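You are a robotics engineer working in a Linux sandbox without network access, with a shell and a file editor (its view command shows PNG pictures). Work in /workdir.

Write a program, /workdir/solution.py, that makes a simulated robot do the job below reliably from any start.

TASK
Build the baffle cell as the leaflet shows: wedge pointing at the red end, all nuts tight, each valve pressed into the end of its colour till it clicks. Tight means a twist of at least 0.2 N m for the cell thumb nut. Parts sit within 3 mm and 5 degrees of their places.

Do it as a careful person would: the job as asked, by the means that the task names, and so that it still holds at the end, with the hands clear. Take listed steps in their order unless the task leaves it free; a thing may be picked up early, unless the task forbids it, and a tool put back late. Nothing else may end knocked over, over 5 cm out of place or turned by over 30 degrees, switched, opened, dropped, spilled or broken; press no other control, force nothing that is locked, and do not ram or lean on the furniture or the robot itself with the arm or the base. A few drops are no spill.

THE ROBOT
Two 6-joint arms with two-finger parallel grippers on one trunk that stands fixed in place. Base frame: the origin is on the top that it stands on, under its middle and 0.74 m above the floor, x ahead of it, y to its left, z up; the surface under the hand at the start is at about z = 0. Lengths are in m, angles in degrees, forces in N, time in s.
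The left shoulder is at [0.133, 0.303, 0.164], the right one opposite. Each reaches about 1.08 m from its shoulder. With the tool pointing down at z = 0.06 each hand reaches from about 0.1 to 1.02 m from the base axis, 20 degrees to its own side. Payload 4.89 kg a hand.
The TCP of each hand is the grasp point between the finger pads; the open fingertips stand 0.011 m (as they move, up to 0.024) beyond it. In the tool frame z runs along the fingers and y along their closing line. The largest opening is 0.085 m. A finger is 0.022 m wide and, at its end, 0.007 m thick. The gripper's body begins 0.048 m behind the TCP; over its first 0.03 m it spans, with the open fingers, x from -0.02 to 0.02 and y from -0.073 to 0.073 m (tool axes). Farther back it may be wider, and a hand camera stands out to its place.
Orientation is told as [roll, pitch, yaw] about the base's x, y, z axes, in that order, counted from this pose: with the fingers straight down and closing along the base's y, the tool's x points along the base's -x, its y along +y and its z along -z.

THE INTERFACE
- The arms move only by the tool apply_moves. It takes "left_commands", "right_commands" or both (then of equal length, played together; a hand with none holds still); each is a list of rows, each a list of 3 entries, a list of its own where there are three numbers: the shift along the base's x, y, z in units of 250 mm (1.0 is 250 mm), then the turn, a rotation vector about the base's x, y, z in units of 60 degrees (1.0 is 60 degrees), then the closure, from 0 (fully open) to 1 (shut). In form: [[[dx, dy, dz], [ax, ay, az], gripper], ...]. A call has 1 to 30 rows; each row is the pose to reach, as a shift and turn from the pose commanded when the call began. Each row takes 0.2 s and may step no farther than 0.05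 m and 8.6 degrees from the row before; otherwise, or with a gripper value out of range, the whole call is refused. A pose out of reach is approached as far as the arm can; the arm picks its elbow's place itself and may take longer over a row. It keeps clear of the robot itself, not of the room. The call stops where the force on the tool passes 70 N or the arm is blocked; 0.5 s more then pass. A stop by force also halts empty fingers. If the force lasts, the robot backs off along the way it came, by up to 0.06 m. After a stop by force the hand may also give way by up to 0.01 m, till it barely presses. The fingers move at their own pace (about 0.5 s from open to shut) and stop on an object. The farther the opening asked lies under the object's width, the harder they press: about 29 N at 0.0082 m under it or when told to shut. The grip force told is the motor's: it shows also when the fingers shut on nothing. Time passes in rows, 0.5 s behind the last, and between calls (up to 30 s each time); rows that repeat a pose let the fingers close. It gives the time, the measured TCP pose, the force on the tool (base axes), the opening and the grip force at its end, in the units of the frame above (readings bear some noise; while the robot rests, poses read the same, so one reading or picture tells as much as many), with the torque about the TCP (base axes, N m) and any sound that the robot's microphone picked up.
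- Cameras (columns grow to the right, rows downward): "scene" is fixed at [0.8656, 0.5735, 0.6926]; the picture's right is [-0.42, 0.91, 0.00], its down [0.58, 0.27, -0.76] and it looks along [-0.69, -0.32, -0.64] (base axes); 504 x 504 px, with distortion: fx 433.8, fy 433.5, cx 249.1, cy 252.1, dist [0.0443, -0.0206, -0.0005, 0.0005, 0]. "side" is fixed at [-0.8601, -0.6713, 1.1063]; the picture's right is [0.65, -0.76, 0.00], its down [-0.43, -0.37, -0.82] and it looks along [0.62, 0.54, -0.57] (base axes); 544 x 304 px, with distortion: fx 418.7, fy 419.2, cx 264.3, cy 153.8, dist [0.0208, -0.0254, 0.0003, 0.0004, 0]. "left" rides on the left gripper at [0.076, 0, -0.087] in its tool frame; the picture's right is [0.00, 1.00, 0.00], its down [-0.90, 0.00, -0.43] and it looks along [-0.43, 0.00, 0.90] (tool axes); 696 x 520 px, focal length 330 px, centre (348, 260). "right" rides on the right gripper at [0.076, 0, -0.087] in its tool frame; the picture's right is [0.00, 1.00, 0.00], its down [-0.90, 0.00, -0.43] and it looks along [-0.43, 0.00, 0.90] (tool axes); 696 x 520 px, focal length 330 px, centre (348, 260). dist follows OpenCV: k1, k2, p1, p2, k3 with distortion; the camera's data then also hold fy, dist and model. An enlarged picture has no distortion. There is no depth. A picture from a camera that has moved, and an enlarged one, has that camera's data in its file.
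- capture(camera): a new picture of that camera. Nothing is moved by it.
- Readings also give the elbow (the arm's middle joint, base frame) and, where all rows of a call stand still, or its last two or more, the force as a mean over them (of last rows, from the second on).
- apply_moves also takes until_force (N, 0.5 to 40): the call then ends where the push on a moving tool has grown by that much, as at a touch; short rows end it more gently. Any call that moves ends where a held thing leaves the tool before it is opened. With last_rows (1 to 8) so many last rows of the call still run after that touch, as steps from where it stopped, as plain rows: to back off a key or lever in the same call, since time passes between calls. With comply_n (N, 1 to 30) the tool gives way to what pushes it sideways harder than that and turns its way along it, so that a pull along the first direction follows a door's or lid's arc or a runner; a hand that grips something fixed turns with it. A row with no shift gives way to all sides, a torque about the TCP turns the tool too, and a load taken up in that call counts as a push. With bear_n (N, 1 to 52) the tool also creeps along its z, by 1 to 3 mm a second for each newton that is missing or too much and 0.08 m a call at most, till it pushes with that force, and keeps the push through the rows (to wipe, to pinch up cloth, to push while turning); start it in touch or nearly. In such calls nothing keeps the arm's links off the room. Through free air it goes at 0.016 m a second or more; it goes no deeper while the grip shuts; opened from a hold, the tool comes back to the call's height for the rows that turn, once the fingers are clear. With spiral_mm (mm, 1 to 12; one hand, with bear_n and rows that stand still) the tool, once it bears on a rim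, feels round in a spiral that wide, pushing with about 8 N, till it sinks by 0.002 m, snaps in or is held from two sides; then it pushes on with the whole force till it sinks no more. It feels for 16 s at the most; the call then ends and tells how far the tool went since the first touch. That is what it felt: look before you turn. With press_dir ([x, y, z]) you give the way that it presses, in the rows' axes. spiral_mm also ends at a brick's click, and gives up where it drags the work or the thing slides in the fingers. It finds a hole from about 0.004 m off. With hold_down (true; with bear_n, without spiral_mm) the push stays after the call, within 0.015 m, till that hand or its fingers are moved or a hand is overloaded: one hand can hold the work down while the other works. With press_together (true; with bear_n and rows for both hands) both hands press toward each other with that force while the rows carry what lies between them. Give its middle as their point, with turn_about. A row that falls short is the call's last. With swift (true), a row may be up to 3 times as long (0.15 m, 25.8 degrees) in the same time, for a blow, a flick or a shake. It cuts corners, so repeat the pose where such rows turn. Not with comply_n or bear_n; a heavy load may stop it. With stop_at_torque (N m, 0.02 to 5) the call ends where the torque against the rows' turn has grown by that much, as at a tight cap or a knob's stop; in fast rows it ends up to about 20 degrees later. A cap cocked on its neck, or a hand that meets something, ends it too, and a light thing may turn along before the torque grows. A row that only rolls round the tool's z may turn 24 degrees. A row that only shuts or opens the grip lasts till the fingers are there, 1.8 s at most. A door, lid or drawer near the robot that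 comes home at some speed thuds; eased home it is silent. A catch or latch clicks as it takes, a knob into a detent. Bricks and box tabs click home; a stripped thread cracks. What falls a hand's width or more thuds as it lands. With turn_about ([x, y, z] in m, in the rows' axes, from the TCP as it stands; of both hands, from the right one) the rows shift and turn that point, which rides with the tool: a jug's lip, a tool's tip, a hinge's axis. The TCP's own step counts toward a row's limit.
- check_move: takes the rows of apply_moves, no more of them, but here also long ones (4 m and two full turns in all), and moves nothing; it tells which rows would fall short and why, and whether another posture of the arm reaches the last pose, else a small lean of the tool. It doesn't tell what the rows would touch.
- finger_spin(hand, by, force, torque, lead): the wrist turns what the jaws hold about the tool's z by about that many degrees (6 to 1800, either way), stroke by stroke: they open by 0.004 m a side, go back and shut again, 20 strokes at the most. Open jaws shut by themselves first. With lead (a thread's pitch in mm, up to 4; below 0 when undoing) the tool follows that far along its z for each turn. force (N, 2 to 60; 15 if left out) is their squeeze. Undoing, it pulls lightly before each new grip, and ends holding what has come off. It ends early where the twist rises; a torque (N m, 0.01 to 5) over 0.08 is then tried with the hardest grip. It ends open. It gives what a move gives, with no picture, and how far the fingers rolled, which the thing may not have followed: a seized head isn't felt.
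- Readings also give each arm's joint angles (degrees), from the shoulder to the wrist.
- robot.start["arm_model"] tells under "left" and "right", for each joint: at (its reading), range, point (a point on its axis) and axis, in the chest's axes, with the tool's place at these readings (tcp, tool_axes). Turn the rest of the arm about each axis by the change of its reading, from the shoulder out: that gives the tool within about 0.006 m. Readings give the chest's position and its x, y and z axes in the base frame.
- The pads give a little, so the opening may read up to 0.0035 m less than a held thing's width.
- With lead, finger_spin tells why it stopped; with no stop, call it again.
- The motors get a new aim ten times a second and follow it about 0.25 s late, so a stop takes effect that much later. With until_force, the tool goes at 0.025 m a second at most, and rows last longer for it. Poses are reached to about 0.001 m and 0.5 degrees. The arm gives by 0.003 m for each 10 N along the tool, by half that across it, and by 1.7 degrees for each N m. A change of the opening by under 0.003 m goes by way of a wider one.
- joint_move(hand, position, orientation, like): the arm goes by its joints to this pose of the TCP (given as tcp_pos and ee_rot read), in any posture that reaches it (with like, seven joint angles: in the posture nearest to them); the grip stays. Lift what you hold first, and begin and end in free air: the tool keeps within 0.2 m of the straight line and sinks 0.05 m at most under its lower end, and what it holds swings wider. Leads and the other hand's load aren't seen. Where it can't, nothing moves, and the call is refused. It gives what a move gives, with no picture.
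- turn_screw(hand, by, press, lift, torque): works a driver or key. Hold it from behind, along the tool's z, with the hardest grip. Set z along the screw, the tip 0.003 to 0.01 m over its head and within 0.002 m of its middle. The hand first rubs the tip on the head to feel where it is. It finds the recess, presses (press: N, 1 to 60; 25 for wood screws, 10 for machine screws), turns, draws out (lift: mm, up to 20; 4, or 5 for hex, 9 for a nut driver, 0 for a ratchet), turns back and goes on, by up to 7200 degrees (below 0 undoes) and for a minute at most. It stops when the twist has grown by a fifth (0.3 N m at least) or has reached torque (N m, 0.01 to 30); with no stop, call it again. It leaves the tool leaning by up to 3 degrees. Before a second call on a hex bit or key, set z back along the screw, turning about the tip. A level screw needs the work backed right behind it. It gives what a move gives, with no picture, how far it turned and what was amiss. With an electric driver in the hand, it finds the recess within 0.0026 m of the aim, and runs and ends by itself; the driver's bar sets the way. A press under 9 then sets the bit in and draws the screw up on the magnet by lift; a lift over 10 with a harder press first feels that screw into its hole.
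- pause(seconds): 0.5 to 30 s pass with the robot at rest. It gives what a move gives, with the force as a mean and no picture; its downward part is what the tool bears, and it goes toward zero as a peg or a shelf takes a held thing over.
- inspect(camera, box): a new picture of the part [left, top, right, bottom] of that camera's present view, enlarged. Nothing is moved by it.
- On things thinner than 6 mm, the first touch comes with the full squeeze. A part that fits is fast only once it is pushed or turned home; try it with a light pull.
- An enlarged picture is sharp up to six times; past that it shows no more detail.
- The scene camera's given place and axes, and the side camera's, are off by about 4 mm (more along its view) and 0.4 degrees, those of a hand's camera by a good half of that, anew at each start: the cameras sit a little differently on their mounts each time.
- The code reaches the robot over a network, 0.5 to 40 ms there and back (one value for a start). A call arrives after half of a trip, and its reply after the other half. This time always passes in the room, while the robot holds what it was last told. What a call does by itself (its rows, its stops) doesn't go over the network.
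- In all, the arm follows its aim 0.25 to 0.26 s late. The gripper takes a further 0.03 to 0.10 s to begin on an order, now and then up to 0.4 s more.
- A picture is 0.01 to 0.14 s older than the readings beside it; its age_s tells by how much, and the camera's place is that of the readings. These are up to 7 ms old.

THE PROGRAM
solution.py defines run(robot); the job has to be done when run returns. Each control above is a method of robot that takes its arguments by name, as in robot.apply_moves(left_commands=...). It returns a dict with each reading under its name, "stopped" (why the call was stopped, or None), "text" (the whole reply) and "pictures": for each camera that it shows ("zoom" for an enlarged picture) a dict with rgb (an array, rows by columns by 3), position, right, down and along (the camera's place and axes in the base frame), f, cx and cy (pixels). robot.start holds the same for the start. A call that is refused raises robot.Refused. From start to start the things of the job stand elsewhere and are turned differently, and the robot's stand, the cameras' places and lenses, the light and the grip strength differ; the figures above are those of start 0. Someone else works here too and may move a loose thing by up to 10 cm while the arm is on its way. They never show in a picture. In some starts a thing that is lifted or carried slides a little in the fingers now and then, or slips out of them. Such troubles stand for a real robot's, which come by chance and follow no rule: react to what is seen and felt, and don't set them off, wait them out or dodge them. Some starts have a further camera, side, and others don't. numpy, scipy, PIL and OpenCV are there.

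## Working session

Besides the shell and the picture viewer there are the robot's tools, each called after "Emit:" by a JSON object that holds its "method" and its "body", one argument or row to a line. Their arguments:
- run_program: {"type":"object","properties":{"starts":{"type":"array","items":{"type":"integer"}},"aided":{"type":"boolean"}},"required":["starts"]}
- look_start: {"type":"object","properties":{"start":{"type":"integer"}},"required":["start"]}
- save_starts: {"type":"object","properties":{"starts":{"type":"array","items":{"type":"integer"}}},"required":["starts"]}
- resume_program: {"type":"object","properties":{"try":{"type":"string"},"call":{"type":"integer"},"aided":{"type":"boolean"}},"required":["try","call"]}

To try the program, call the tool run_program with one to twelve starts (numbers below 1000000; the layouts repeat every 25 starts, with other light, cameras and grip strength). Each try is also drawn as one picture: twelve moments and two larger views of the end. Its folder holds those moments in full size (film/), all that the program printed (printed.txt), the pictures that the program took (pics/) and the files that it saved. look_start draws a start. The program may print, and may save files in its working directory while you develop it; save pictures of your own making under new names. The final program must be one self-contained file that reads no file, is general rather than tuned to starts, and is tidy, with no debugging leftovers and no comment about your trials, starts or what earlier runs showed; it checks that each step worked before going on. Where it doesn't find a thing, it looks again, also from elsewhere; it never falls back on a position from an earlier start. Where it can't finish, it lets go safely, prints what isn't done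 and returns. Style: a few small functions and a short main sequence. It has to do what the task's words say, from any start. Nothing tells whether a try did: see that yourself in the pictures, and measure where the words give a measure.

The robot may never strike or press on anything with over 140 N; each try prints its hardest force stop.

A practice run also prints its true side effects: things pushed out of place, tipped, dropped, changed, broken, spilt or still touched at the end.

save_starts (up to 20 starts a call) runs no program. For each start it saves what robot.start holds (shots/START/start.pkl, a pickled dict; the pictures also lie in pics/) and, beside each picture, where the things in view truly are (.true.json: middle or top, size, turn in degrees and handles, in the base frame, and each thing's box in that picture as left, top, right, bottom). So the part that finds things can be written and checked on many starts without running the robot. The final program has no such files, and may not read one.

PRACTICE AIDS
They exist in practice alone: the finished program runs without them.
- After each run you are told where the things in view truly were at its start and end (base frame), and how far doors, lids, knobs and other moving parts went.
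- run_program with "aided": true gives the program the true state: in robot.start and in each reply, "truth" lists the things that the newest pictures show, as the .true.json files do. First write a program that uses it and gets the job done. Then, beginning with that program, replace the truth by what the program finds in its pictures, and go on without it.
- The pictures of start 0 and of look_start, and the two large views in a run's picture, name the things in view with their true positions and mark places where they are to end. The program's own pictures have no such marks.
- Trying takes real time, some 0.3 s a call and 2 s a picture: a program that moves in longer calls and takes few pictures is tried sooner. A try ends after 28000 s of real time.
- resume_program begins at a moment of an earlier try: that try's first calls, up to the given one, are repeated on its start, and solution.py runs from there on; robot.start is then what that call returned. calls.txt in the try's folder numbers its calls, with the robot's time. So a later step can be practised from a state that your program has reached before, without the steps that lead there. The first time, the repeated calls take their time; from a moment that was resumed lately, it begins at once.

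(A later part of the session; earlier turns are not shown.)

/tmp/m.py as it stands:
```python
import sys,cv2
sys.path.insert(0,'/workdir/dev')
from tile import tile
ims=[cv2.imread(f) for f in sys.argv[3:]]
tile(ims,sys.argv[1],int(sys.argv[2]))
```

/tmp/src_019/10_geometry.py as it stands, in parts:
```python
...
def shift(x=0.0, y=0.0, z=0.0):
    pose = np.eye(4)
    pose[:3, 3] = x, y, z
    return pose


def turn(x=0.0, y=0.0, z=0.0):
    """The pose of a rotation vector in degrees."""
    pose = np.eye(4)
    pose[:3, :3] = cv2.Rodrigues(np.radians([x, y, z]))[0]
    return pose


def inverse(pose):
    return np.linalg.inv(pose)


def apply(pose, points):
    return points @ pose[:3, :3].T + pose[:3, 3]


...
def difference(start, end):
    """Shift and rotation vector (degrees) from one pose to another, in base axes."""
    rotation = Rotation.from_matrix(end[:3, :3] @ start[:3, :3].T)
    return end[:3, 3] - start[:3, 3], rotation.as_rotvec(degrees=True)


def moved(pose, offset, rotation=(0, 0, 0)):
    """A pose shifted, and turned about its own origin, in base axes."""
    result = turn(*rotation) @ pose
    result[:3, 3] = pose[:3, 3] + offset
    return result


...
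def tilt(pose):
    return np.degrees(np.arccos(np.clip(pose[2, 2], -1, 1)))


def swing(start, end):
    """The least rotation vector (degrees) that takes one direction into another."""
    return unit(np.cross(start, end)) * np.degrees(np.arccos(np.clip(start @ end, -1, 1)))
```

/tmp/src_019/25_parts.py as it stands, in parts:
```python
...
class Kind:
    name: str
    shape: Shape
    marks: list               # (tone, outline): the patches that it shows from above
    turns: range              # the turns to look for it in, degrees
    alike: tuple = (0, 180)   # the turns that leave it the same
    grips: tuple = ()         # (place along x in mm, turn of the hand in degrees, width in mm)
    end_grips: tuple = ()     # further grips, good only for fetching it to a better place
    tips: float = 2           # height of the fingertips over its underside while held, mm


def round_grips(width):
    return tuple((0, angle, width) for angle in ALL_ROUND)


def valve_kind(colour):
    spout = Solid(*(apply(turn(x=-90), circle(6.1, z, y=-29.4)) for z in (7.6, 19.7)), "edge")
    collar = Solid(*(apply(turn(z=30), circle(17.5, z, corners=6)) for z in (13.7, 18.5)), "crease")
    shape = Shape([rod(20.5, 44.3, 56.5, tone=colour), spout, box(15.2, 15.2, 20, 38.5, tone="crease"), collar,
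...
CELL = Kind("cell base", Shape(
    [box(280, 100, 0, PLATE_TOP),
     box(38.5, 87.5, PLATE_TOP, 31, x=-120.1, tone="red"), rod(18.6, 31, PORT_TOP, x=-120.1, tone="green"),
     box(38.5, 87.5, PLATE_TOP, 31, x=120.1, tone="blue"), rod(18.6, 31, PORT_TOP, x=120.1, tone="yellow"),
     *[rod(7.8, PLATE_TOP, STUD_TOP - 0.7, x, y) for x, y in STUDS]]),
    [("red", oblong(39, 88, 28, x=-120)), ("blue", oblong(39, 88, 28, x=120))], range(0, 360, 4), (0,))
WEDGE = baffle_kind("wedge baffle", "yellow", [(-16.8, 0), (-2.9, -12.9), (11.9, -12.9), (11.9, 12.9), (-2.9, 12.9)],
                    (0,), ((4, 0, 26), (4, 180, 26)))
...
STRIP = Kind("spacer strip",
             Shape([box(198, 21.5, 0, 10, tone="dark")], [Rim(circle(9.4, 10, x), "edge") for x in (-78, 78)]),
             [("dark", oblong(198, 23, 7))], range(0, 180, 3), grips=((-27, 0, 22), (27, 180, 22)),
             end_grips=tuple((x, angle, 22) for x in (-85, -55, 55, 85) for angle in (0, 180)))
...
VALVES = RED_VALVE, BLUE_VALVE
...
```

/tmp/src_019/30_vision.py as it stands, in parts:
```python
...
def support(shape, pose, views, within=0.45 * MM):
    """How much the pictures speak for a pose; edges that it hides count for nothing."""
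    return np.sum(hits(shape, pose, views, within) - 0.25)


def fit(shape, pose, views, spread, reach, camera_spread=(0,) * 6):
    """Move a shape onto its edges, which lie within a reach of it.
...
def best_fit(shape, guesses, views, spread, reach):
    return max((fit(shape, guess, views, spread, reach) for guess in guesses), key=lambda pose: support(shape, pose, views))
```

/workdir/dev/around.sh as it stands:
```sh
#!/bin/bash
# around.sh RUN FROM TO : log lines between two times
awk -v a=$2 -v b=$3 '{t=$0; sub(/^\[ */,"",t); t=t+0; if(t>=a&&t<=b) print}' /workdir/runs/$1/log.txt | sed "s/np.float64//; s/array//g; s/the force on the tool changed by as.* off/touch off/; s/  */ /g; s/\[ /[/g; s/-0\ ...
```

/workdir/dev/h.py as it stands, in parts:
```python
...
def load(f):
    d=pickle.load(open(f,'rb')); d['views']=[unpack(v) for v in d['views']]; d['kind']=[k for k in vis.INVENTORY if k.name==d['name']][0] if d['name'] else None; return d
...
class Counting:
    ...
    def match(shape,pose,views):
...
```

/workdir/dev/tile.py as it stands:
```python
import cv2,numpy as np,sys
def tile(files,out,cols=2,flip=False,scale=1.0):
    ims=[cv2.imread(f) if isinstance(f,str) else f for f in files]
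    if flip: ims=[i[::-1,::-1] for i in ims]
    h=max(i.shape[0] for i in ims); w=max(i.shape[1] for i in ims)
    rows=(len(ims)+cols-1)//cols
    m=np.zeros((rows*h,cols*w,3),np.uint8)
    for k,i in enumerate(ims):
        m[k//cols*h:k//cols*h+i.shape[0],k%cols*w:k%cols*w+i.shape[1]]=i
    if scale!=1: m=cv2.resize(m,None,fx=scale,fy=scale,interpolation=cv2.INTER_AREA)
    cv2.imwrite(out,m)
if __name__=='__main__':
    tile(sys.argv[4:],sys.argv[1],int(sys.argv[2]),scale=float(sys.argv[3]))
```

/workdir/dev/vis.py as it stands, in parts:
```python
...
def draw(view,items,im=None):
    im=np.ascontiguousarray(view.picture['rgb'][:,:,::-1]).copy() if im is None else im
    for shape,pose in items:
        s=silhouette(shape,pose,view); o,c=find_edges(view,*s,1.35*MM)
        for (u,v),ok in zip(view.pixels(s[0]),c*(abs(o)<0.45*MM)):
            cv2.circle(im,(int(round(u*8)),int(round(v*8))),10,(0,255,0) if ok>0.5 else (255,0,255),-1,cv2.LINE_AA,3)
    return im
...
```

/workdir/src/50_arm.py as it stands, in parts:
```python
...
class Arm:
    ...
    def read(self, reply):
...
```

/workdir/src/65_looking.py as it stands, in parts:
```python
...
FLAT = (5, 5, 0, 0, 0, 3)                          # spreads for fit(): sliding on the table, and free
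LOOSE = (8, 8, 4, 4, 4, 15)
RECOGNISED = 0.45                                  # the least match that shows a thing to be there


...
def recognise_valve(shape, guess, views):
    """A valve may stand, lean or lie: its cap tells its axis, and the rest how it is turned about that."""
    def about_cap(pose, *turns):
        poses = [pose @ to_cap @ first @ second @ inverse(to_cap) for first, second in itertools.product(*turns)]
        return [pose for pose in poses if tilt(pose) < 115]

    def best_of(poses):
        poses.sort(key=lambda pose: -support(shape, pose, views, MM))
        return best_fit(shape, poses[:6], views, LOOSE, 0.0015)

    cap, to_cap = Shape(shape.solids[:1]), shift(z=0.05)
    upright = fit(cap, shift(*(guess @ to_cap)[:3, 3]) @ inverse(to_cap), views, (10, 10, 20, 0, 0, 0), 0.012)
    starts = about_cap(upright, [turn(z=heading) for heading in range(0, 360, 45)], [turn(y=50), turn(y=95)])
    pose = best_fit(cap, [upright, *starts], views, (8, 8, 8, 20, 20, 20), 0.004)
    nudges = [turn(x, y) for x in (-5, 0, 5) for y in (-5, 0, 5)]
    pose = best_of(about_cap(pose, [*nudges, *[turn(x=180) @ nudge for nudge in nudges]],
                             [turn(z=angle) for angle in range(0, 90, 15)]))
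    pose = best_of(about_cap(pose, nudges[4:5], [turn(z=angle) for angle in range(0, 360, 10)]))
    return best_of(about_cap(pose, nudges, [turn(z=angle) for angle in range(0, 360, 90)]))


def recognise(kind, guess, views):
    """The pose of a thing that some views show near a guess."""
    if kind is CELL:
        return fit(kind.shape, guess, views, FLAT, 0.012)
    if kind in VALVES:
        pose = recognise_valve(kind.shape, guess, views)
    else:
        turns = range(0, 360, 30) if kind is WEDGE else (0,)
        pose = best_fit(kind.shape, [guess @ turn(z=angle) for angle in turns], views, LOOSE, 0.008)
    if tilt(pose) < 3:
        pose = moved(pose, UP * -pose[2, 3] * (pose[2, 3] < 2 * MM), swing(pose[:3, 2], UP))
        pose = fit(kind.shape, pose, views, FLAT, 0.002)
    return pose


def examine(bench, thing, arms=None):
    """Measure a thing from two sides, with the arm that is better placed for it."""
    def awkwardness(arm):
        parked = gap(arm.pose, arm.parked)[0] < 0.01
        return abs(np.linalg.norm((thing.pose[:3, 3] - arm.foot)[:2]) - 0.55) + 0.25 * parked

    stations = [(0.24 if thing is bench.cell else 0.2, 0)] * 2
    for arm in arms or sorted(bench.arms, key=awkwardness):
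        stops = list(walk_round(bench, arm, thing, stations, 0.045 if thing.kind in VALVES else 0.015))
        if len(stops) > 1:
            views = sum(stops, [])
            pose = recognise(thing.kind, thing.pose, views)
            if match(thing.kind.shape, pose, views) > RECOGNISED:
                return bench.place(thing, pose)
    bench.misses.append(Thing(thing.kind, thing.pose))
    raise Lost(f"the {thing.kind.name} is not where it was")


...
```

```bash
cd /workdir/dev; cat > t18.py <<'E'
import h,time
from vis import *
for f in sorted(glob.glob('/workdir/runs/020*/o*_look_in_hand.pkl')):
    d=h.load(f); k=d['kind']; V=d['views']; g=d['guess']; s=k.shape
    a=fit(s,g,V,(2,1,0.3,0.3,1,2),0.002)
    b=best_fit(s,[g,a],V,(6,1,6,1,10,4),0.008)
    b=fit(s,b,V,(6,1,6,1,10,4),0.002)
    sa,sb=support(s,a,V),support(s,b,V)
    if sb>sa+2 or match(s,a,V)<0.7 or gap(a,g)[0]>0.0012:
      print(f.split('runs/')[1][9:-17],d['name'],round(match(s,a,V),2),round(match(s,b,V),2),round(sa),round(sb),*[x.round(1) for p in (a,b) for x in (difference(g,p)[0]/MM,difference(g,p)[1])])
E
python t18.py; ls /workdir/runs/020*/o*_look_in_hand.pkl | wc -l
```

```text
125/o010 wedge baffle 0.71 0.87 40 54 [-0.2  0.7  0. ] [ 0.   0.1 -0.3] [0.  0.7 0.8] [ 0.3  5.7 -0.5]
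126/o010 wedge baffle 0.93 0.95 53 61 [-0.1  0.3  0. ] [0.  0.1 0.2] [-1.2  0.2  1.7] [ 0.2  1.2 -0.1]
126/o052 thumb nut 0.86 0.88 58 61 [-0.4 -0.4  0.1] [0.  0.1 0. ] [-1.4 -0.5  1.5] [ 0.1 -0.3  0. ]
126/o064 thumb nut 0.86 0.92 57 63 [ 0.1 -0.   0.1] [0.  0.2 0. ] [-0.8 -0.   1.2] [0.  0.1 0.1]
126/o076 thumb nut 0.75 0.8 54 59 [0.  0.6 0.1] [ 0.   0.2 -0. ] [-1.2  0.6  1.6] [-0.1 -0.5 -0.1]
126/o088 thumb nut 0.76 0.84 55 64 [-0.1 -0.1  0.1] [0.  0.2 0. ] [-1.4 -0.1  1.8] [ 0.1 -0.3 -0.1]
126/o100 red valve 0.77 0.81 88 96 [-0.2  0.2  0. ] [ 0.1 -0.3 -0.5] [-0.7 -0.2  1. ] [ 0.9 -0.1 -0.5]
126/o106 blue valve 0.61 0.65 94 100 [ 0.3 -0.2 -0. ] [ 0.   0.4 -0.3] [ 2.  -0.5 -2.9] [-0.   2.1 -1.8]
126/o111 blue valve 0.6 0.63 69 74 [-0.2  0.1  0. ] [ 0.  -0.3 -0.4] [-0.7 -0.1  0.7] [ 0.2 -0.4 -0.5]
128/o047 spacer strip 0.78 0.8 57 61 [0.1 0.3 0.1] [ 0.  -0.9 -0.1] [0.  0.  3.7] [-0. -0.  0.]
128/o072 window 0.63 0.55 35 27 [ 0.1 -0.3  0. ] [-0.  -0.1 -0.1] [-0.7 -0.4 -7.4] [-0.  -5.5  0. ]
128/o079 thumb nut 0.8 0.83 55 58 [-0.2  1.2  0.1] [0.  0.2 0. ] [-1.4  1.4  1.6] [-0.1 -0.4 -0. ]
128/o091 thumb nut 0.83 0.85 58 60 [-0.1  0.9  0.1] [ 0.   0.2 -0. ] [-1.2  0.9  1.5] [ 0. -0. -0.]
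128/o104 thumb nut 0.61 0.67 39 45 [-0.  -0.4  0. ] [-0.   0.1 -0. ] [-1.  -0.4  1.7] [ 0.1  0.5 -0. ]
128/o116 thumb nut 0.78 0.85 57 65 [-0.2 -0.1  0.1] [ 0.   0.2 -0. ] [-1.7 -0.2  1.9] [ 0.1 -0.8 -0.1]
128/o128 red valve 0.58 0.64 71 85 [-0.2  0.3  0. ] [ 0.1 -0.2 -0.4] [-1.   0.   1.5] [ 0.6 -0.   3.1]
128/o135 blue valve 0.65 0.68 70 75 [-0.1 -0.4  0. ] [-0.1  0.1  0.1] [-0.   0.1  0.4] [-0.9  0.5  0.3]
130/o035 spacer strip 0.37 0.44 10 18 [-0.6 -0.1  0. ] [-0.  -0.2  1.3] [ 5.2 -0.4  2.7] [-0.2 -6.7  2.1]
130/o036 spacer strip 0.37 0.44 10 18 [-0.6 -0.1  0. ] [-0.  -0.2  1.3] [ 5.2 -0.4  2.7] [-0.2 -6.7  2.1]
130/o037 spacer strip 0.37 0.56 10 28 [-0.5  0.1  0. ] [-0.  -0.1  1. ] [ 6.4 -0.2  2.7] [-0.1 -7.9  2.1]
130/o038 spacer strip 0.37 0.56 10 28 [-0.5  0.1  0. ] [-0.  -0.1  1. ] [ 6.4 -0.2  2.7] [-0.1 -7.9  2.1]
130/o053 spacer strip 0.7 0.66 50 46 [ 0.  -0.6 -0. ] [-0.   0.1 -0.3] [ 2.4 -0.6 -1.3] [-0.  -0.7 -0.3]
130/o076 spacer strip 0.65 0.61 45 41 [ 0.1 -0.7 -0. ] [-0.   0.3 -0.1] [ 1.3 -0.7 -1.4] [-0.1  0.3 -0.2]
130/o083 spacer strip 0.85 0.85 99 100 [-0.   1.4 -0. ] [0. 0. 0.] [ 0.1  1.4 -0.2] [0.  0.1 0. ]
130/o116 thumb nut 0.81 0.89 61 69 [-0.3 -0.4  0.1] [-0.   0.1 -0. ] [-1.5 -0.5  1.5] [ 0.1 -1.1 -0.1]
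130/o128 thumb nut 0.7 0.83 49 62 [-0.1  0.3  0.1] [-0.   0.3  0. ] [-1.7  0.2  2.1] [-0.1 -0.5 -0.2]
130/o140 thumb nut 0.74 0.81 53 60 [-0.1 -0.3  0. ] [-0.   0.2 -0. ] [-1.2 -0.3  1.4] [ 0.1 -0.6  0.1]
130/o152 red valve 0.86 0.91 106 112 [-0.1  0.2  0. ] [ 0.1 -0.   0.7] [-0.2 -0.   0.3] [0.6 0.1 1.6]
131/o010 wedge baffle 0.77 0.83 45 50 [-0.3 -0.9  0. ] [-0.   0.1  0.1] [-0.8 -1.   1. ] [-0.2  1.9  0.8]
131/o031 spacer strip 0.63 0.66 41 40 [ 0.   0.2 -0. ] [0.  0.1 0.1] [ 2.   0.3 -1. ] [ 0.  -0.9  0.1]
131/o038 spacer strip 0.68 0.66 47 44 [-0.1  0.  -0. ] [0.  0.  0.1] [ 1.7  0.  -0.3] [ 0.  -1.1  0.1]
131/o047 spacer strip 0.67 0.65 46 44 [0.3 0.2 0. ] [ 0.  -0.3 -0.1] [3.  0.3 0.6] [ 0.1  0.2 -0.1]
131/o056 spacer strip 0.69 0.66 47 46 [-0.  -0.3 -0. ] [-0.   0.4 -0.2] [2.6 0.  3.2] [ 0.   2.5 -0.4]
131/o059 spacer strip 0.67 0.67 45 46 [0.4 0.2 0. ] [ 0.  -0.4 -0.4] [2.8 0.3 1.4] [ 0.  -0.  -0.4]
131/o073 spacer strip 0.66 0.62 44 40 [ 0.1 -0.2 -0. ] [-0.   0.1 -0.2] [ 3.  -0.2 -1.5] [-0.   0.1 -0.1]
131/o087 thumb nut 0.67 0.74 46 52 [ 0.1 -0.6  0. ] [-0.   0.2 -0. ] [-0.9 -0.7  1.4] [-0.1  0.3 -0.2]
131/o099 thumb nut 0.77 0.83 56 63 [-0.3  1.1  0.1] [ 0.   0.1 -0. ] [-1.4  1.2  1.4] [-0.1 -0.8 -0.2]
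131/o111 thumb nut 0.7 0.78 49 58 [-0.1  0.2  0.1] [-0.   0.2 -0. ] [-1.8  0.1  2.1] [ 0.  -0.6 -0.3]
131/o123 thumb nut 0.81 0.88 60 68 [-0.4 -0.6  0.1] [-0.   0.1 -0. ] [-1.5 -0.7  1.4] [ 0.  -1.  -0.1]
131/o135 red valve 0.65 0.67 67 75 [-0.2 -0.8  0. ] [-0.1 -0.2 -0.2] [-0.6 -0.4  0.7] [-1.  -0.1 -1.8]
132/o010 wedge baffle 0.59 0.66 30 36 [-0.3  0.5  0. ] [ 0.   0.1 -0.1] [-1.1  0.5  1.7] [-0.   1.1  0. ]
132/o017 diamond baffle 0.77 0.9 41 52 [-0.  0.  0.] [-0.   0.1  0.3] [-0.5  0.   1.5] [-0.3  3.8  0.8]
132/o031 spacer strip 0.62 0.64 41 43 [ 1.3 -0.7 -0. ] [-0. -0. -0.] [ 1.5 -0.8 -0.1] [ 0.  -0.2 -0. ]
132/o038 spacer strip 0.57 0.62 35 40 [ 0.1 -0.  -0. ] [0.  0.1 0.1] [ 2.4  0.  -0.3] [0.  0.2 0.1]
132/o052 thumb nut 0.77 0.85 56 64 [-0.3 -0.8  0.1] [-0.   0.2 -0. ] [-1.6 -0.9  1.7] [ 0.1 -0.6 -0. ]
132/o064 thumb nut 0.79 0.87 58 67 [-0.1  0.2  0.1] [0.  0.2 0. ] [-1.4  0.2  1.9] [-0.1 -0.2  0.2]
132/o094 thumb nut 0.78 0.81 57 61 [-0.2 -0.2  0.1] [0.  0.1 0. ] [-1.3 -0.2  1.4] [ 0.1 -0.7  0. ]
132/o113 blue valve 0.65 0.7 66 79 [-0.3  0.5  0. ] [ 0.1 -0.5  0.1] [-1.3  0.1  1.4] [ 1.  -0.6 -0.4]
143/o045 spacer strip 0.33 0.88 9 104 [ 1.4 -0.9  0. ] [-0.  -0.1 -0.8] [2.3 0.1 9.2] [-0.4 18.3 -2.8]
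143/o048 spacer strip 0.14 0.59 -18 56 [ 1.5 -0.7  0. ] [-0.  -0.4  0.8] [ 0.  -1.3  0.4] [-0.1  4.4  2.4]
143/o051 spacer strip 0.58 0.87 54 103 [-0.1 -0.4 -0. ] [ 0.  -0.2  0.6] [ 1.2 -0.1  1.3] [-0.1  1.4  0.4]
145/o042 spacer strip 0.22 0.43 -3 15 [ 0.2  0.6 -0. ] [ 0.  -0.  -1.1] [ 6.9  0.2 -2.8] [ 0.1 -5.1 -0.7]
145/o043 spacer strip 0.22 0.43 -3 15 [ 0.2  0.6 -0. ] [ 0.  -0.  -1.1] [ 6.9  0.2 -2.8] [ 0.1 -5.1 -0.7]
145/o044 spacer strip 0.25 0.47 0 19 [ 0.1  0.6 -0. ] [ 0. -0. -1.] [ 7.2  0.1 -1.8] [ 0.  -5.6  1.7]
145/o045 spacer strip 0.25 0.47 0 19 [ 0.1  0.6 -0. ] [ 0. -0. -1.] [ 7.2  0.1 -1.8] [ 0.  -5.6  1.7]
145/o060 spacer strip 0.73 0.85 51 67 [ 0.8 -0.2 -0. ] [-0.   1.2  0.6] [ 1.4 -0.   1.4] [0.1 4.3 0.5]
145/o074 thumb nut 0.85 0.87 58 62 [-0.3  0.6  0.1] [ 0.   0.2 -0. ] [-1.6  0.7  1.6] [-0.1 -0.5  0.1]
145/o086 thumb nut 0.76 0.79 55 58 [-0.3  0.6  0. ] [0.  0.1 0. ] [-0.9  0.6  0.9] [-0.  -0.3  0.2]
145/o129 blue valve 0.57 0.61 57 63 [-0.4  0.2  0. ] [ 0.1 -0.2  0.5] [-1.  -0.2  0.9] [ 0.6 -0.1  0.9]
147/o064 thumb nut 0.78 0.81 57 61 [-0.1 -0.3  0.1] [ 0.   0.2 -0. ] [-0.9 -0.3  1.1] [ 0.  -0.1 -0.1]
147/o076 thumb nut 0.74 0.82 53 61 [-0.   0.3  0.1] [-0.   0.2  0. ] [-1.4  0.3  1.8] [-0.1 -0.3 -0. ]
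147/o100 red valve 0.69 0.7 72 74 [-0.1 -0.   0. ] [-0.1 -0.2  0.2] [-0.4  0.2  0.8] [-0.5  0.1  0.2]
147/o107 blue valve 0.61 0.75 63 87 [-0.1 -0.2 -0. ] [-0.1  0.  -0.1] [-0.6  0.4  1.4] [-1.1  0.7  0.1]
127
```

```bash
cd /workdir/runs; python /tmp/m.py /tmp/a.jpg 3 020_start130/o035*.jpg 020_start130/o037*.jpg 020_start145/o042*.jpg 020_start143/o045*.jpg 020_start143/o048*.jpg 020_start131/o031*.jpg; cd ..; dev/around.sh 020_start130 440 640 150 | grep -v play; dev/around.sh 020_start145 480 700 150 | grep -v play
```

```text
[447.9 #264] o030 examine blue valve left 0.74 [385. 356.4 0 ] [0 0 -131.5] moved [-1. -0.6 -4. ] [0 0 -131.5]
[467.1 #272] o031 examine spacer strip left 0.46 [137.1 587. 0 ] [0 0 97.6] moved [0.1 -1. 0 ] [0 0 1.6]
[468.9 #274] choose spacer strip ('left', (3.7), ([-9.9, 0 , 26.9]), ([-0., -135., 0])) 0.4
[475.7 #276] o032 confirm spacer strip left 0.58 [136.6 586.9 0 ] [0 0 97.6] moved [-0.5 -0.1 0 ] [0 0 0]
[483.9 #281] o033 confirm spacer strip left 0.45 [136.6 586.9 0 ] [0 0 97.6] moved [0.1 0 0 ] [0 0 0]
[495.3 #288] o034 confirm cell base left 0.92 [289.1 313.5 0 ] [0 0 -85.9] moved [-0.3 -0.2 0 ] [0 0 0]
[495.3 #289] o035 look_in_hand spacer strip left 0.37 [-26.3 -0.1 11.6] [-1.6 134.8 0.6] moved [-0.6 -0.1 0 ] [0 -0.2 1.3]
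[495.3 #289] o036 look_in_hand spacer strip left 0.43 [-25.7 -0.1 13.5] [-1.7 133.7 0.7] moved [0.1 -0.1 1.9] [0 -1.3 1.4]
[495.3 #289] Setback: the spacer strip sits badly in the hand.
[504.6 #294] o037 look_in_hand spacer strip left 0.36 [-26.3 0.1 11.6] [-1.2 134.9 0.4] moved [-0.5 0.1 0 ] [0 -0.1 1. ]
[504.6 #294] o038 look_in_hand spacer strip left 0.53 [-20.9 -0.2 13.6] [-2.4 128.6 0.9] moved [4.8 -0.2 2. ] [0 -6.3 2. ]
[565.9 #323] o039 things 17.2 [('cell base', 290, 315, 0), ('leaflet', 518, 297, 0), ('spacer strip', 269, 663, 0), ('spacer strip', 359, 111, 0), ('t
[592.4 #331] o040 examine cell base left 0.88 [289.4 313.7 0 ] [0 0 -85.9] moved [-0.6 -1.3 0 ] [0 0 -1.9]
[600.9 #337] o041 examine red valve left 0.69 [420.7 244.3 0 ] [0 0 45.6] moved [1.7 1.3 -4. ] [0 0 45.6]
[611.4 #343] o042 examine blue valve left 0.74 [384.9 356.4 0 ] [0 0 -131.4] moved [1.9 -0.6 -4. ] [0 0 -131.4]
[623.4 #349] o043 examine spacer strip left 0.97 [358.3 112.1 0 ] [0 0 0.1] moved [-0.7 1.1 0 ] [0 0 0.1]
[625.2 #351] choose spacer strip ('left', (8.0), ([-27. , 0 , 26.2]), ([0., 180., 0])) 0.2
[628.8 #353] o044 confirm spacer strip left 0.98 [358.5 112.1 0 ] [0 0 0.1] moved [0.2 0.1 0 ] [0 0 0]
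[636.3 #357] Setback: the fingers met something beside the spacer strip.
[490.4 #288] o034 confirm cell base left 0.99 [266.4 345.8 0 ] [0 0 94.4] moved [-0.3 0.2 0 ] [0 0 0.1]
[490.4 #289] o035 look_in_hand spacer strip left 0.77 [-25.8 0.2 11.7] [0.8 134.8 -0.6] moved [0.1 -0.8 0 ] [0 0 -0.5]
[499.3 #293] lower True -0.1
[512.2 #304] o036 examine cell base left 0.82 [266.5 345.8 0 ] [0 0 94.3] moved [0.2 -0.1 0 ] [0 0 0]
[525.7 #311] o037 examine spacer strip left 0.78 [234.1 342.5 12.9] [0 0 -85.9] moved [0.5 -0.8 -0.1] [0 0 -0.2]
[525.7 #311] sits spacer strip True [0.8 0.4 -0.1] [0 0 -0.2]
[525.7 #311] ===== fit_part spacer strip
[534.2 #317] o038 examine spacer strip left 0.48 [127.5 603.8 0 ] [0 0 82.5] moved [-0.5 -5.2 0 ] [0 0 1.5]
[535.9 #319] choose spacer strip ('left', (4.5), ([-14.9, 0 , 28.4]), ([-0., -150., 0])) 0.2
[541.4 #321] o039 confirm spacer strip left 0.67 [127.4 602.3 0 ] [0 0 82.5] moved [-0.1 -1.5 0 ] [0 0 0]
[549.7 #326] o040 confirm spacer strip left 0.61 [127.3 602.4 0 ] [0 0 82.5] moved [-0.1 0 0 ] [0 0 0]
[564.5 #334] o041 confirm cell base left 0.96 [266.4 345.9 0 ] [0 0 94.4] moved [-0.1 0.1 0 ] [0 0 0]
[564.5 #335] o042 look_in_hand spacer strip left 0.21 [-27.2 0.3 16.8] [1.4 150.1 -0.3] moved [0.2 0.6 0 ] [0 0 -1.]
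[564.5 #335] o043 look_in_hand spacer strip left 0.41 [-21.8 -0.1 14.8] [1. 146.8 -0.2] moved [5.6 0.2 -1.9] [0.1 -3.2 -0.8]
[564.5 #335] Setback: the spacer strip sits badly in the hand.
[573.6 #340] o044 look_in_hand spacer strip left 0.25 [-27.3 0.3 16.8] [1.3 150.1 -0.3] moved [0.1 0.5 0 ] [0 0 -1.]
[573.6 #340] o045 look_in_hand spacer strip left 0.44 [-22.3 -0.3 15.5] [-2.5 147.4 0.7] moved [5.1 0 -1.2] [0 -2.7 1.9]
[636.4 #371] o046 things 12.3 [('cell base', 266, 348, 0), ('leaflet', 521, 369, 0), ('spacer strip', 215, 546, 0), ('thumb nut', 332, 90, 0), ('thumb
[658.2 #379] o047 examine cell base left 0.8 [266.7 345.9 0 ] [0 0 94.3] moved [0.7 -2.1 0 ] [0 0 -1.7]
[666.8 #385] o048 examine red valve left 0.74 [414.9 222.1 0 ] [0 0 124.6] moved [-1.1 0.1 -4. ] [0 0 124.6]
[677.1 #391] o049 examine blue valve left 0.74 [355. 419.9 0 ] [0 0 -85.] moved [-1. -0.1 -4. ] [0 0 -85.]
[694.9 #398] o050 examine spacer strip left 0.97 [216. 546.8 0 ] [0 0 -0.2] moved [1. 0.8 0 ] [0 0 -0.2]
[696.6 #403] choose spacer strip ('left', (4.3), ([-14.9, 0 , 28.4]), ([-0., -150., 0])) 0.5
```

View /tmp/a.jpg

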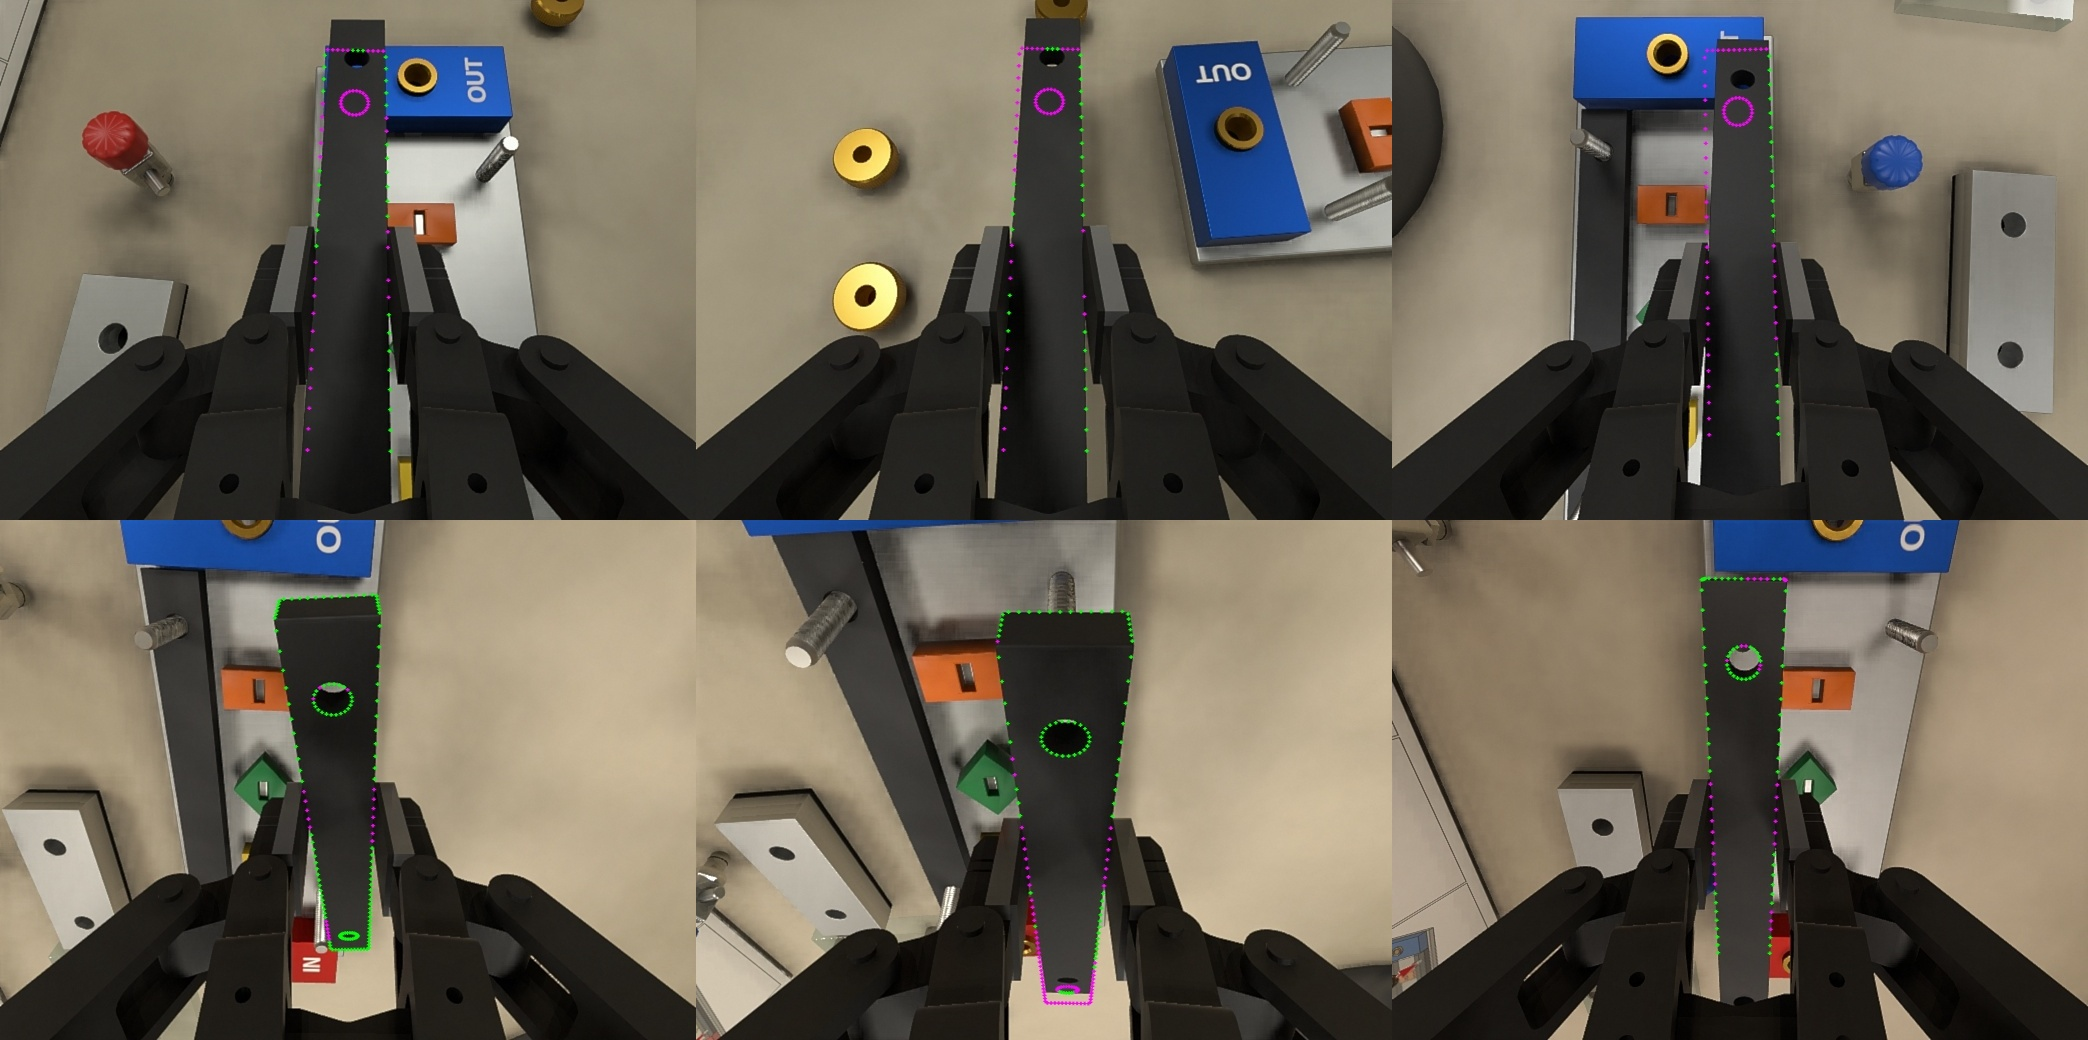

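```bash
cd /workdir; python - <<'E'
import re
p='src/65_looking.py'; s=open(p).read()
a=s.index('def recognise(kind'); b=s.index('def examine(')
s=s[:a]+'''def recognise_tumbled(kind, guess, views):
    """A part that has fallen may lie on a side, upside down, or aslant on something."""
    shape, middle = kind.shape, shift(*kind.shape.corners.mean(0))
    starts = [shift(*(guess @ middle)[:3, 3]) @ turn(z=heading) @ attitude @ inverse(middle)
              for attitude in kind.attitudes for heading in range(0, 360, 30)]
    poses = sorted((fit(shape, start, views, FREE, 0.006) for start in starts),
                   key=lambda pose: -support(shape, pose, views, MM))
    return best_fit(shape, poses[:4], views, FREE, 0.003)


def recognise(kind, guess, views):
    """The pose of a thing that some views show near a guess."""
    def levelled(pose):
        if tilt(pose) > 3:
            return pose
        pose = moved(pose, UP * -pose[2, 3] * (pose[2, 3] < 2 * MM), swing(pose[:3, 2], UP))
        return fit(shape, pose, views, FLAT, 0.002)

    shape = kind.shape
    if kind is CELL:
        return fit(shape, guess, views, FLAT, 0.012)
    if kind in VALVES:
        pose = recognise_valve(shape, guess, views)
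    else:
        starts = [guess @ shift(x * MM) @ turn(z=angle) for x in (range(-48, 49, 12) if kind is STRIP else (0,))
                  for angle in (range(0, 360, 30) if kind is WEDGE else (0,))]
        pose = best_fit(shape, starts, views, LOOSE, 0.008)
    pose = clearly_best(shape, levelled(fit(shape, guess, views, LOOSE, 0.0015)), levelled(pose), views, 1)
    if kind not in VALVES and match(shape, pose, views) < 0.8:
        pose = clearly_best(shape, pose, levelled(recognise_tumbled(kind, guess, views)), views, 1.2)
    return pose


'''+s[b:]
s=s.replace('''LOOSE = (8, 8, 4, 4, 4, 15)
''','''LOOSE = (8, 8, 4, 4, 4, 15)
FREE = (8, 8, 8, 20, 20, 20)
''').replace("views, (8, 8, 8, 20, 20, 20), 0.004)","views, FREE, 0.004)")
open(p,'w').write(s)
p='src/30_vision.py'; s=open(p).read()
s=s.replace('''    return max((fit(shape, guess, views, spread, reach) for guess in guesses), key=lambda pose: support(shape, pose, views))
''','''    poses = [fit(shape, guess, views, spread, reach) for guess in guesses]
    return max(poses, key=lambda pose: support(shape, pose, views))


def clearly_best(shape, likely, unlikely, views, odds):
    """The likely one of two poses, unless the pictures speak for the other by some odds."""
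    return unlikely if support(shape, unlikely, views) > odds * support(shape, likely, views) + 2 else likely
''')
open(p,'w').write(s)
p='src/25_parts.py'; s=open(p).read()
s=s.replace('''while held, mm

''','''while held, mm

    @property
    def attitudes(self):
        """The turns that stand it upright, on each of its different sides, and upside down."""
        normals = self.shape.solids[0].normals[:-2]
        sides = [turn(*swing(normal, -UP)) for normal in normals[:len(normals) // len(self.alike)]]
        return [np.eye(4), *sides, turn(x=180)]

''',1)
open(p,'w').write(s)
E
cd dev; cat > t10.py <<'E'
import h,time
from vis import *
ims=[]
for f in sorted(sum([glob.glob(f'/workdir/runs/{r}_examine.pkl') for r in sys.argv[2:]],[])):
    d=h.load(f)
    if sys.argv[1] not in d['name'] or d['name']=='cell base': continue
    k=d['kind']; V=d['views']; t0=time.process_time()
    P=recognise(k,d['guess'],V); dt=time.process_time()-t0
    ch=np.abs(apply(P,k.shape.corners).mean(0)-apply(d['pose'],k.shape.corners).mean(0)).max()>0.001 or abs(tilt(P)-tilt(d['pose']))>3 or (k in VALVES and gap(P,d['pose'])[1]>3)
    if ch or os.environ.get('ALL') or match(k.shape,P,V)<0.6:
      print(f.split('runs/')[1][:-12],d['name'],'was',round(match(k.shape,d['pose'],V),2),(d['pose'][:3,3]/MM).round(1),round(tilt(d['pose'])),'now',round(match(k.shape,P,V),2),(P[:3,3]/MM).round(1),round(tilt(P)),round(dt,1),flush=True)
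      ims.append(np.hstack([draw(v,[(k.shape,P)]) for v in V]))
for i,m in enumerate(ims): cv2.imwrite(f'/tmp/r{i:02d}.jpg',m)
E
rm -f /tmp/r??.jpg; ALL=1 python t10.py '' '020_start125/o02[0-9]' '020_start127/o02[7-9]' '020_start127/o03?'
```

```text
020_start125/o020 diamond baffle was 0.26 [186.9 252.8  12.6] 0 now 0.67 [195.1 242.6  10.3] 92 2.8
020_start125/o021 diamond baffle was 0.16 [192.6 245.6  -0. ] 0 now 0.71 [195.5 243.9  11.4] 91 2.6
020_start125/o024 red valve was 0.71 [414.5 259.8  -0. ] 0 now 0.71 [414.5 259.8  -0. ] 0 3.5
020_start125/o025 blue valve was 0.84 [418.7 404.9   7.4] 0 now 0.84 [418.7 404.9   7.3] 0 3.5
020_start125/o026 diamond baffle was 0.2 [187.2 253.4  12.7] 4 now 0.68 [186.2 249.4  10.7] 93 2.5
020_start125/o027 diamond baffle was 0.13 [193.  246.9  -0. ] 0 now 0.76 [195.8 244.2  10.8] 90 2.5
020_start127/o027 bar baffle was 0.51 [132.4 158.5  16. ] 0 now 0.95 [134.6 158.4  16.7] 24 3.1
020_start127/o031 red valve was 0.62 [437.7 112.3   0. ] 0 now 0.61 [437.7 112.3   0. ] 0 3.0
020_start127/o032 blue valve was 0.79 [420.2 292.1   8.1] 0 now 0.78 [420.2 292.1   8. ] 0 2.9
020_start127/o033 bar baffle was 0.54 [132.1 158.5  16. ] 0 now 0.95 [134.5 158.4  16.7] 24 3.2
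020_start127/o037 red valve was 0.61 [437.7 112.2  -0. ] 0 now 0.61 [437.7 112.3  -0. ] 0 3.1
020_start127/o038 blue valve was 0.76 [420.  292.1   8. ] 0 now 0.76 [420.  292.1   8. ] 0 2.7
020_start127/o039 bar baffle was 0.55 [132.4 158.6  16.2] 0 now 0.93 [134.6 158.6  16.6] 23 2.7
```

```bash
cd /tmp; python /tmp/m.py /tmp/a.jpg 1 r00.jpg r05.jpg r06.jpg; cd /workdir; dev/around.sh 020_start125 225 420 200 | grep -v play; grep -i "diamond" runs/020_start125/*.txt | tail -3 | cut -c1-300
```

```text
[226.0 #125] o011 examine cell base left 0.8 [308.2 298.6 0 ] [0 0 -91.4] moved [-0.2 -0.4 0 ] [0 0 0]
[233.3 #131] o012 examine wedge baffle left 0.99 [309.5 350.8 12.6] [0 0 -91.9] moved [0 0.2 -0.4] [0 0 -0.5]
[233.3 #131] sits wedge baffle True [-0.2 0 -0.4] [0 0 -0.5]
[233.3 #131] ===== fit_part diamond baffle
[241.7 #137] o013 examine diamond baffle left 0.83 [127.9 189.3 0 ] [0 0 12.2] moved [-3.1 0.3 0 ] [0 0 -2.8]
[247.9 #141] choose diamond baffle ('right', (10.8), ([0 , 0 , 26.1]), ([61.3, -169.3, 0 ])) 1.6
[255.4 #143] o014 confirm diamond baffle right 0.93 [128.3 189.8 0 ] [0 0 11.9] moved [0.5 0.6 0 ] [0 0 -0.3]
[263.5 #148] o015 confirm diamond baffle right 0.91 [128.1 190 0 ] [0 0 11.8] moved [-0.2 0.2 0 ] [0 0 -0.1]
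[273.8 #153] Setback: the right arm stopped in row 21 (right hand): the held thing left the tool; the commanded pose is now the measured one.
[323.9 #177] o016 things 13.1 [('cell base', 308, 300, 0), ('leaflet', 506, 198, 0), ('spacer strip', 203, 576, 0), ('spacer strip', 194, 408, 0), ('diamond baffle', 188, 249, 0), ('bar baffle', 32, 1
[346.0 #185] o017 examine cell base left 0.87 [308.4 298.6 0 ] [0 0 -91.4] moved [0.4 -1.4 0 ] [0 0 0.6]
[353.8 #191] o018 examine red valve left 0.72 [414.6 259.6 0 ] [0 0 -86.5] moved [-1.4 -1.4 -4. ] [0 0 -86.5]
[363.0 #197] o019 examine blue valve left 0.85 [418.7 405. 7.6] [0 0 -92.9] moved [-0.3 0 3.6] [0 0 -92.9]
[374.8 #203] o020 examine diamond baffle left 0.26 [186.9 252.8 12.6] [0 0 94.4] moved [-1.1 3.8 12.6] [0 0 19.4]
[390.9 #211] o021 examine diamond baffle right 0.17 [192.6 245.6 0 ] [0 0 58.1] moved [4.6 -3.4 0 ] [0 0 -16.9]
[390.9 #211] Setback: the diamond baffle is not where it was.
runs/020_start125/printed.txt:[749] Setback: the diamond baffle is not where it was.
runs/020_start125/printed.txt:[868] Setback: the diamond baffle is not where it was.
runs/020_start125/printed.txt:[868] Stopped: the diamond baffle could not be fitted. Not done: diamond baffle, bar baffle, spacer strip, spacer strip, window, thumb nut, thumb nut, thumb nut, thumb nut, red valve, blue valve.
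```

View /tmp/a.jpg

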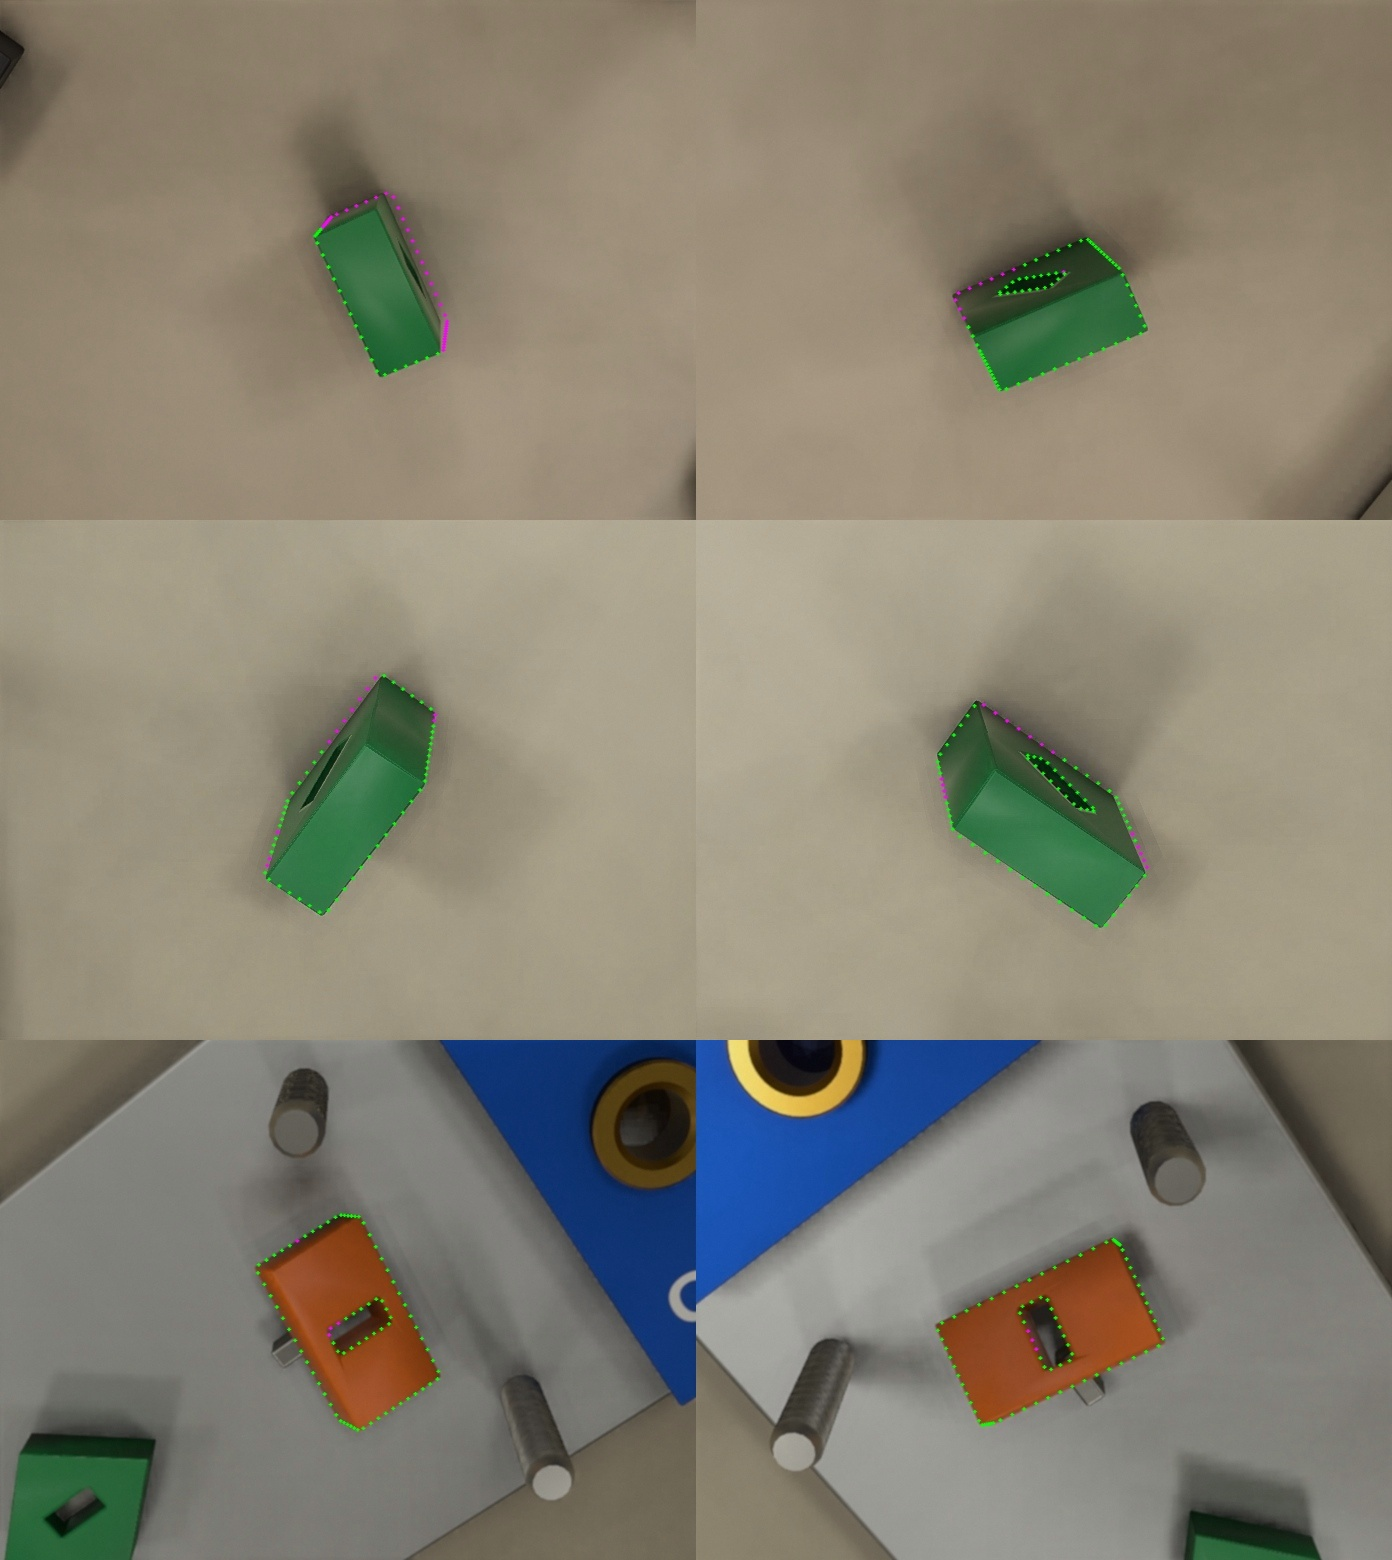

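```bash
cd /workdir; dev/around.sh 020_start131 1780 2060 220 | grep -v play | tail -22; ls runs/020_start131/ | grep -E "o1(3[6-9]|4[0-9])" | head -30
```

```text
[1908.2 #943] lower True 0.2
[1919.8 #954] o136 examine cell base right 0.73 [297. 103.3 0 ] [0 0 -90.9] moved [-0.2 -0.1 0 ] [0 0 0]
[1927.7 #960] o137 examine red valve right 0.7 [298.9 223.3 22.7] [0 0 -93.8] moved [0 -0.1 -0.3] [0 0 -2.9]
[1927.7 #960] sits red valve True [0.1 0 -0.3] [0 0 -2.9]
[1927.7 #960] ===== fit_part blue valve
[1939.9 #966] o138 examine blue valve right 0.56 [386.2 209.9 8.5] [87.3 48.9 -89.2] moved [-3.5 4.3 3.1] [-9.4 -38.4 14.9]
[1939.9 #966] choose blue valve None 1.8
[1939.9 #966] detour blue valve
[1939.9 #966] choose blue valve None 1.7
[1939.9 #966] choose blue valve None 1.6
[1939.9 #966] choose blue valve None 1.5
[1939.9 #966] Setback: no hand can get at the blue valve.
[2014.7 #989] o139 things 4.7 [('cell base', 296, 105, 0), ('leaflet', 509, 81, 0), ('blue valve', 362, 165, -40), ('fitting stand', 413, 162, 0)]
[2027.2 #997] o140 examine cell base left 0.74 [297.2 103. 0 ] [0 0 -90.9] moved [1.2 -2. 0 ] [0 0 1.1]
[2040.4 #1004] o141 examine blue valve left 0.56 [385.6 209.5 7.5] [82.4 58.9 -98.2] moved [23.6 44.5 47.5] [82.4 58.9 -98.2]
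[2052.5 #1010] o142 examine blue valve left 0.65 [384.2 210.5 8.1] [81.8 62.1 -97.1] moved [-1.4 1. 0.6] [2. 0.8 1.6]
[2052.5 #1010] choose blue valve None 1.7
[2052.5 #1010] detour blue valve
[2052.5 #1010] choose blue valve None 1.5
[2052.5 #1010] choose blue valve None 1.7
[2052.5 #1010] choose blue valve None 1.7
[2052.5 #1010] Setback: no hand can get at the blue valve.
o136_examine.jpg
o137_examine.jpg
o137_examine.pkl
o138_examine.jpg
o138_examine.pkl
o139_survey.pkl
o140_examine.jpg
o141_examine.jpg
o141_examine.pkl
o142_examine.jpg
o142_examine.pkl
o143_survey.pkl
o144_examine.jpg
o145_examine.jpg
o145_examine.pkl
o146_examine.jpg
o146_examine.pkl
o147_survey.pkl
o148_examine.jpg
o149_examine.jpg
o149_examine.pkl
```

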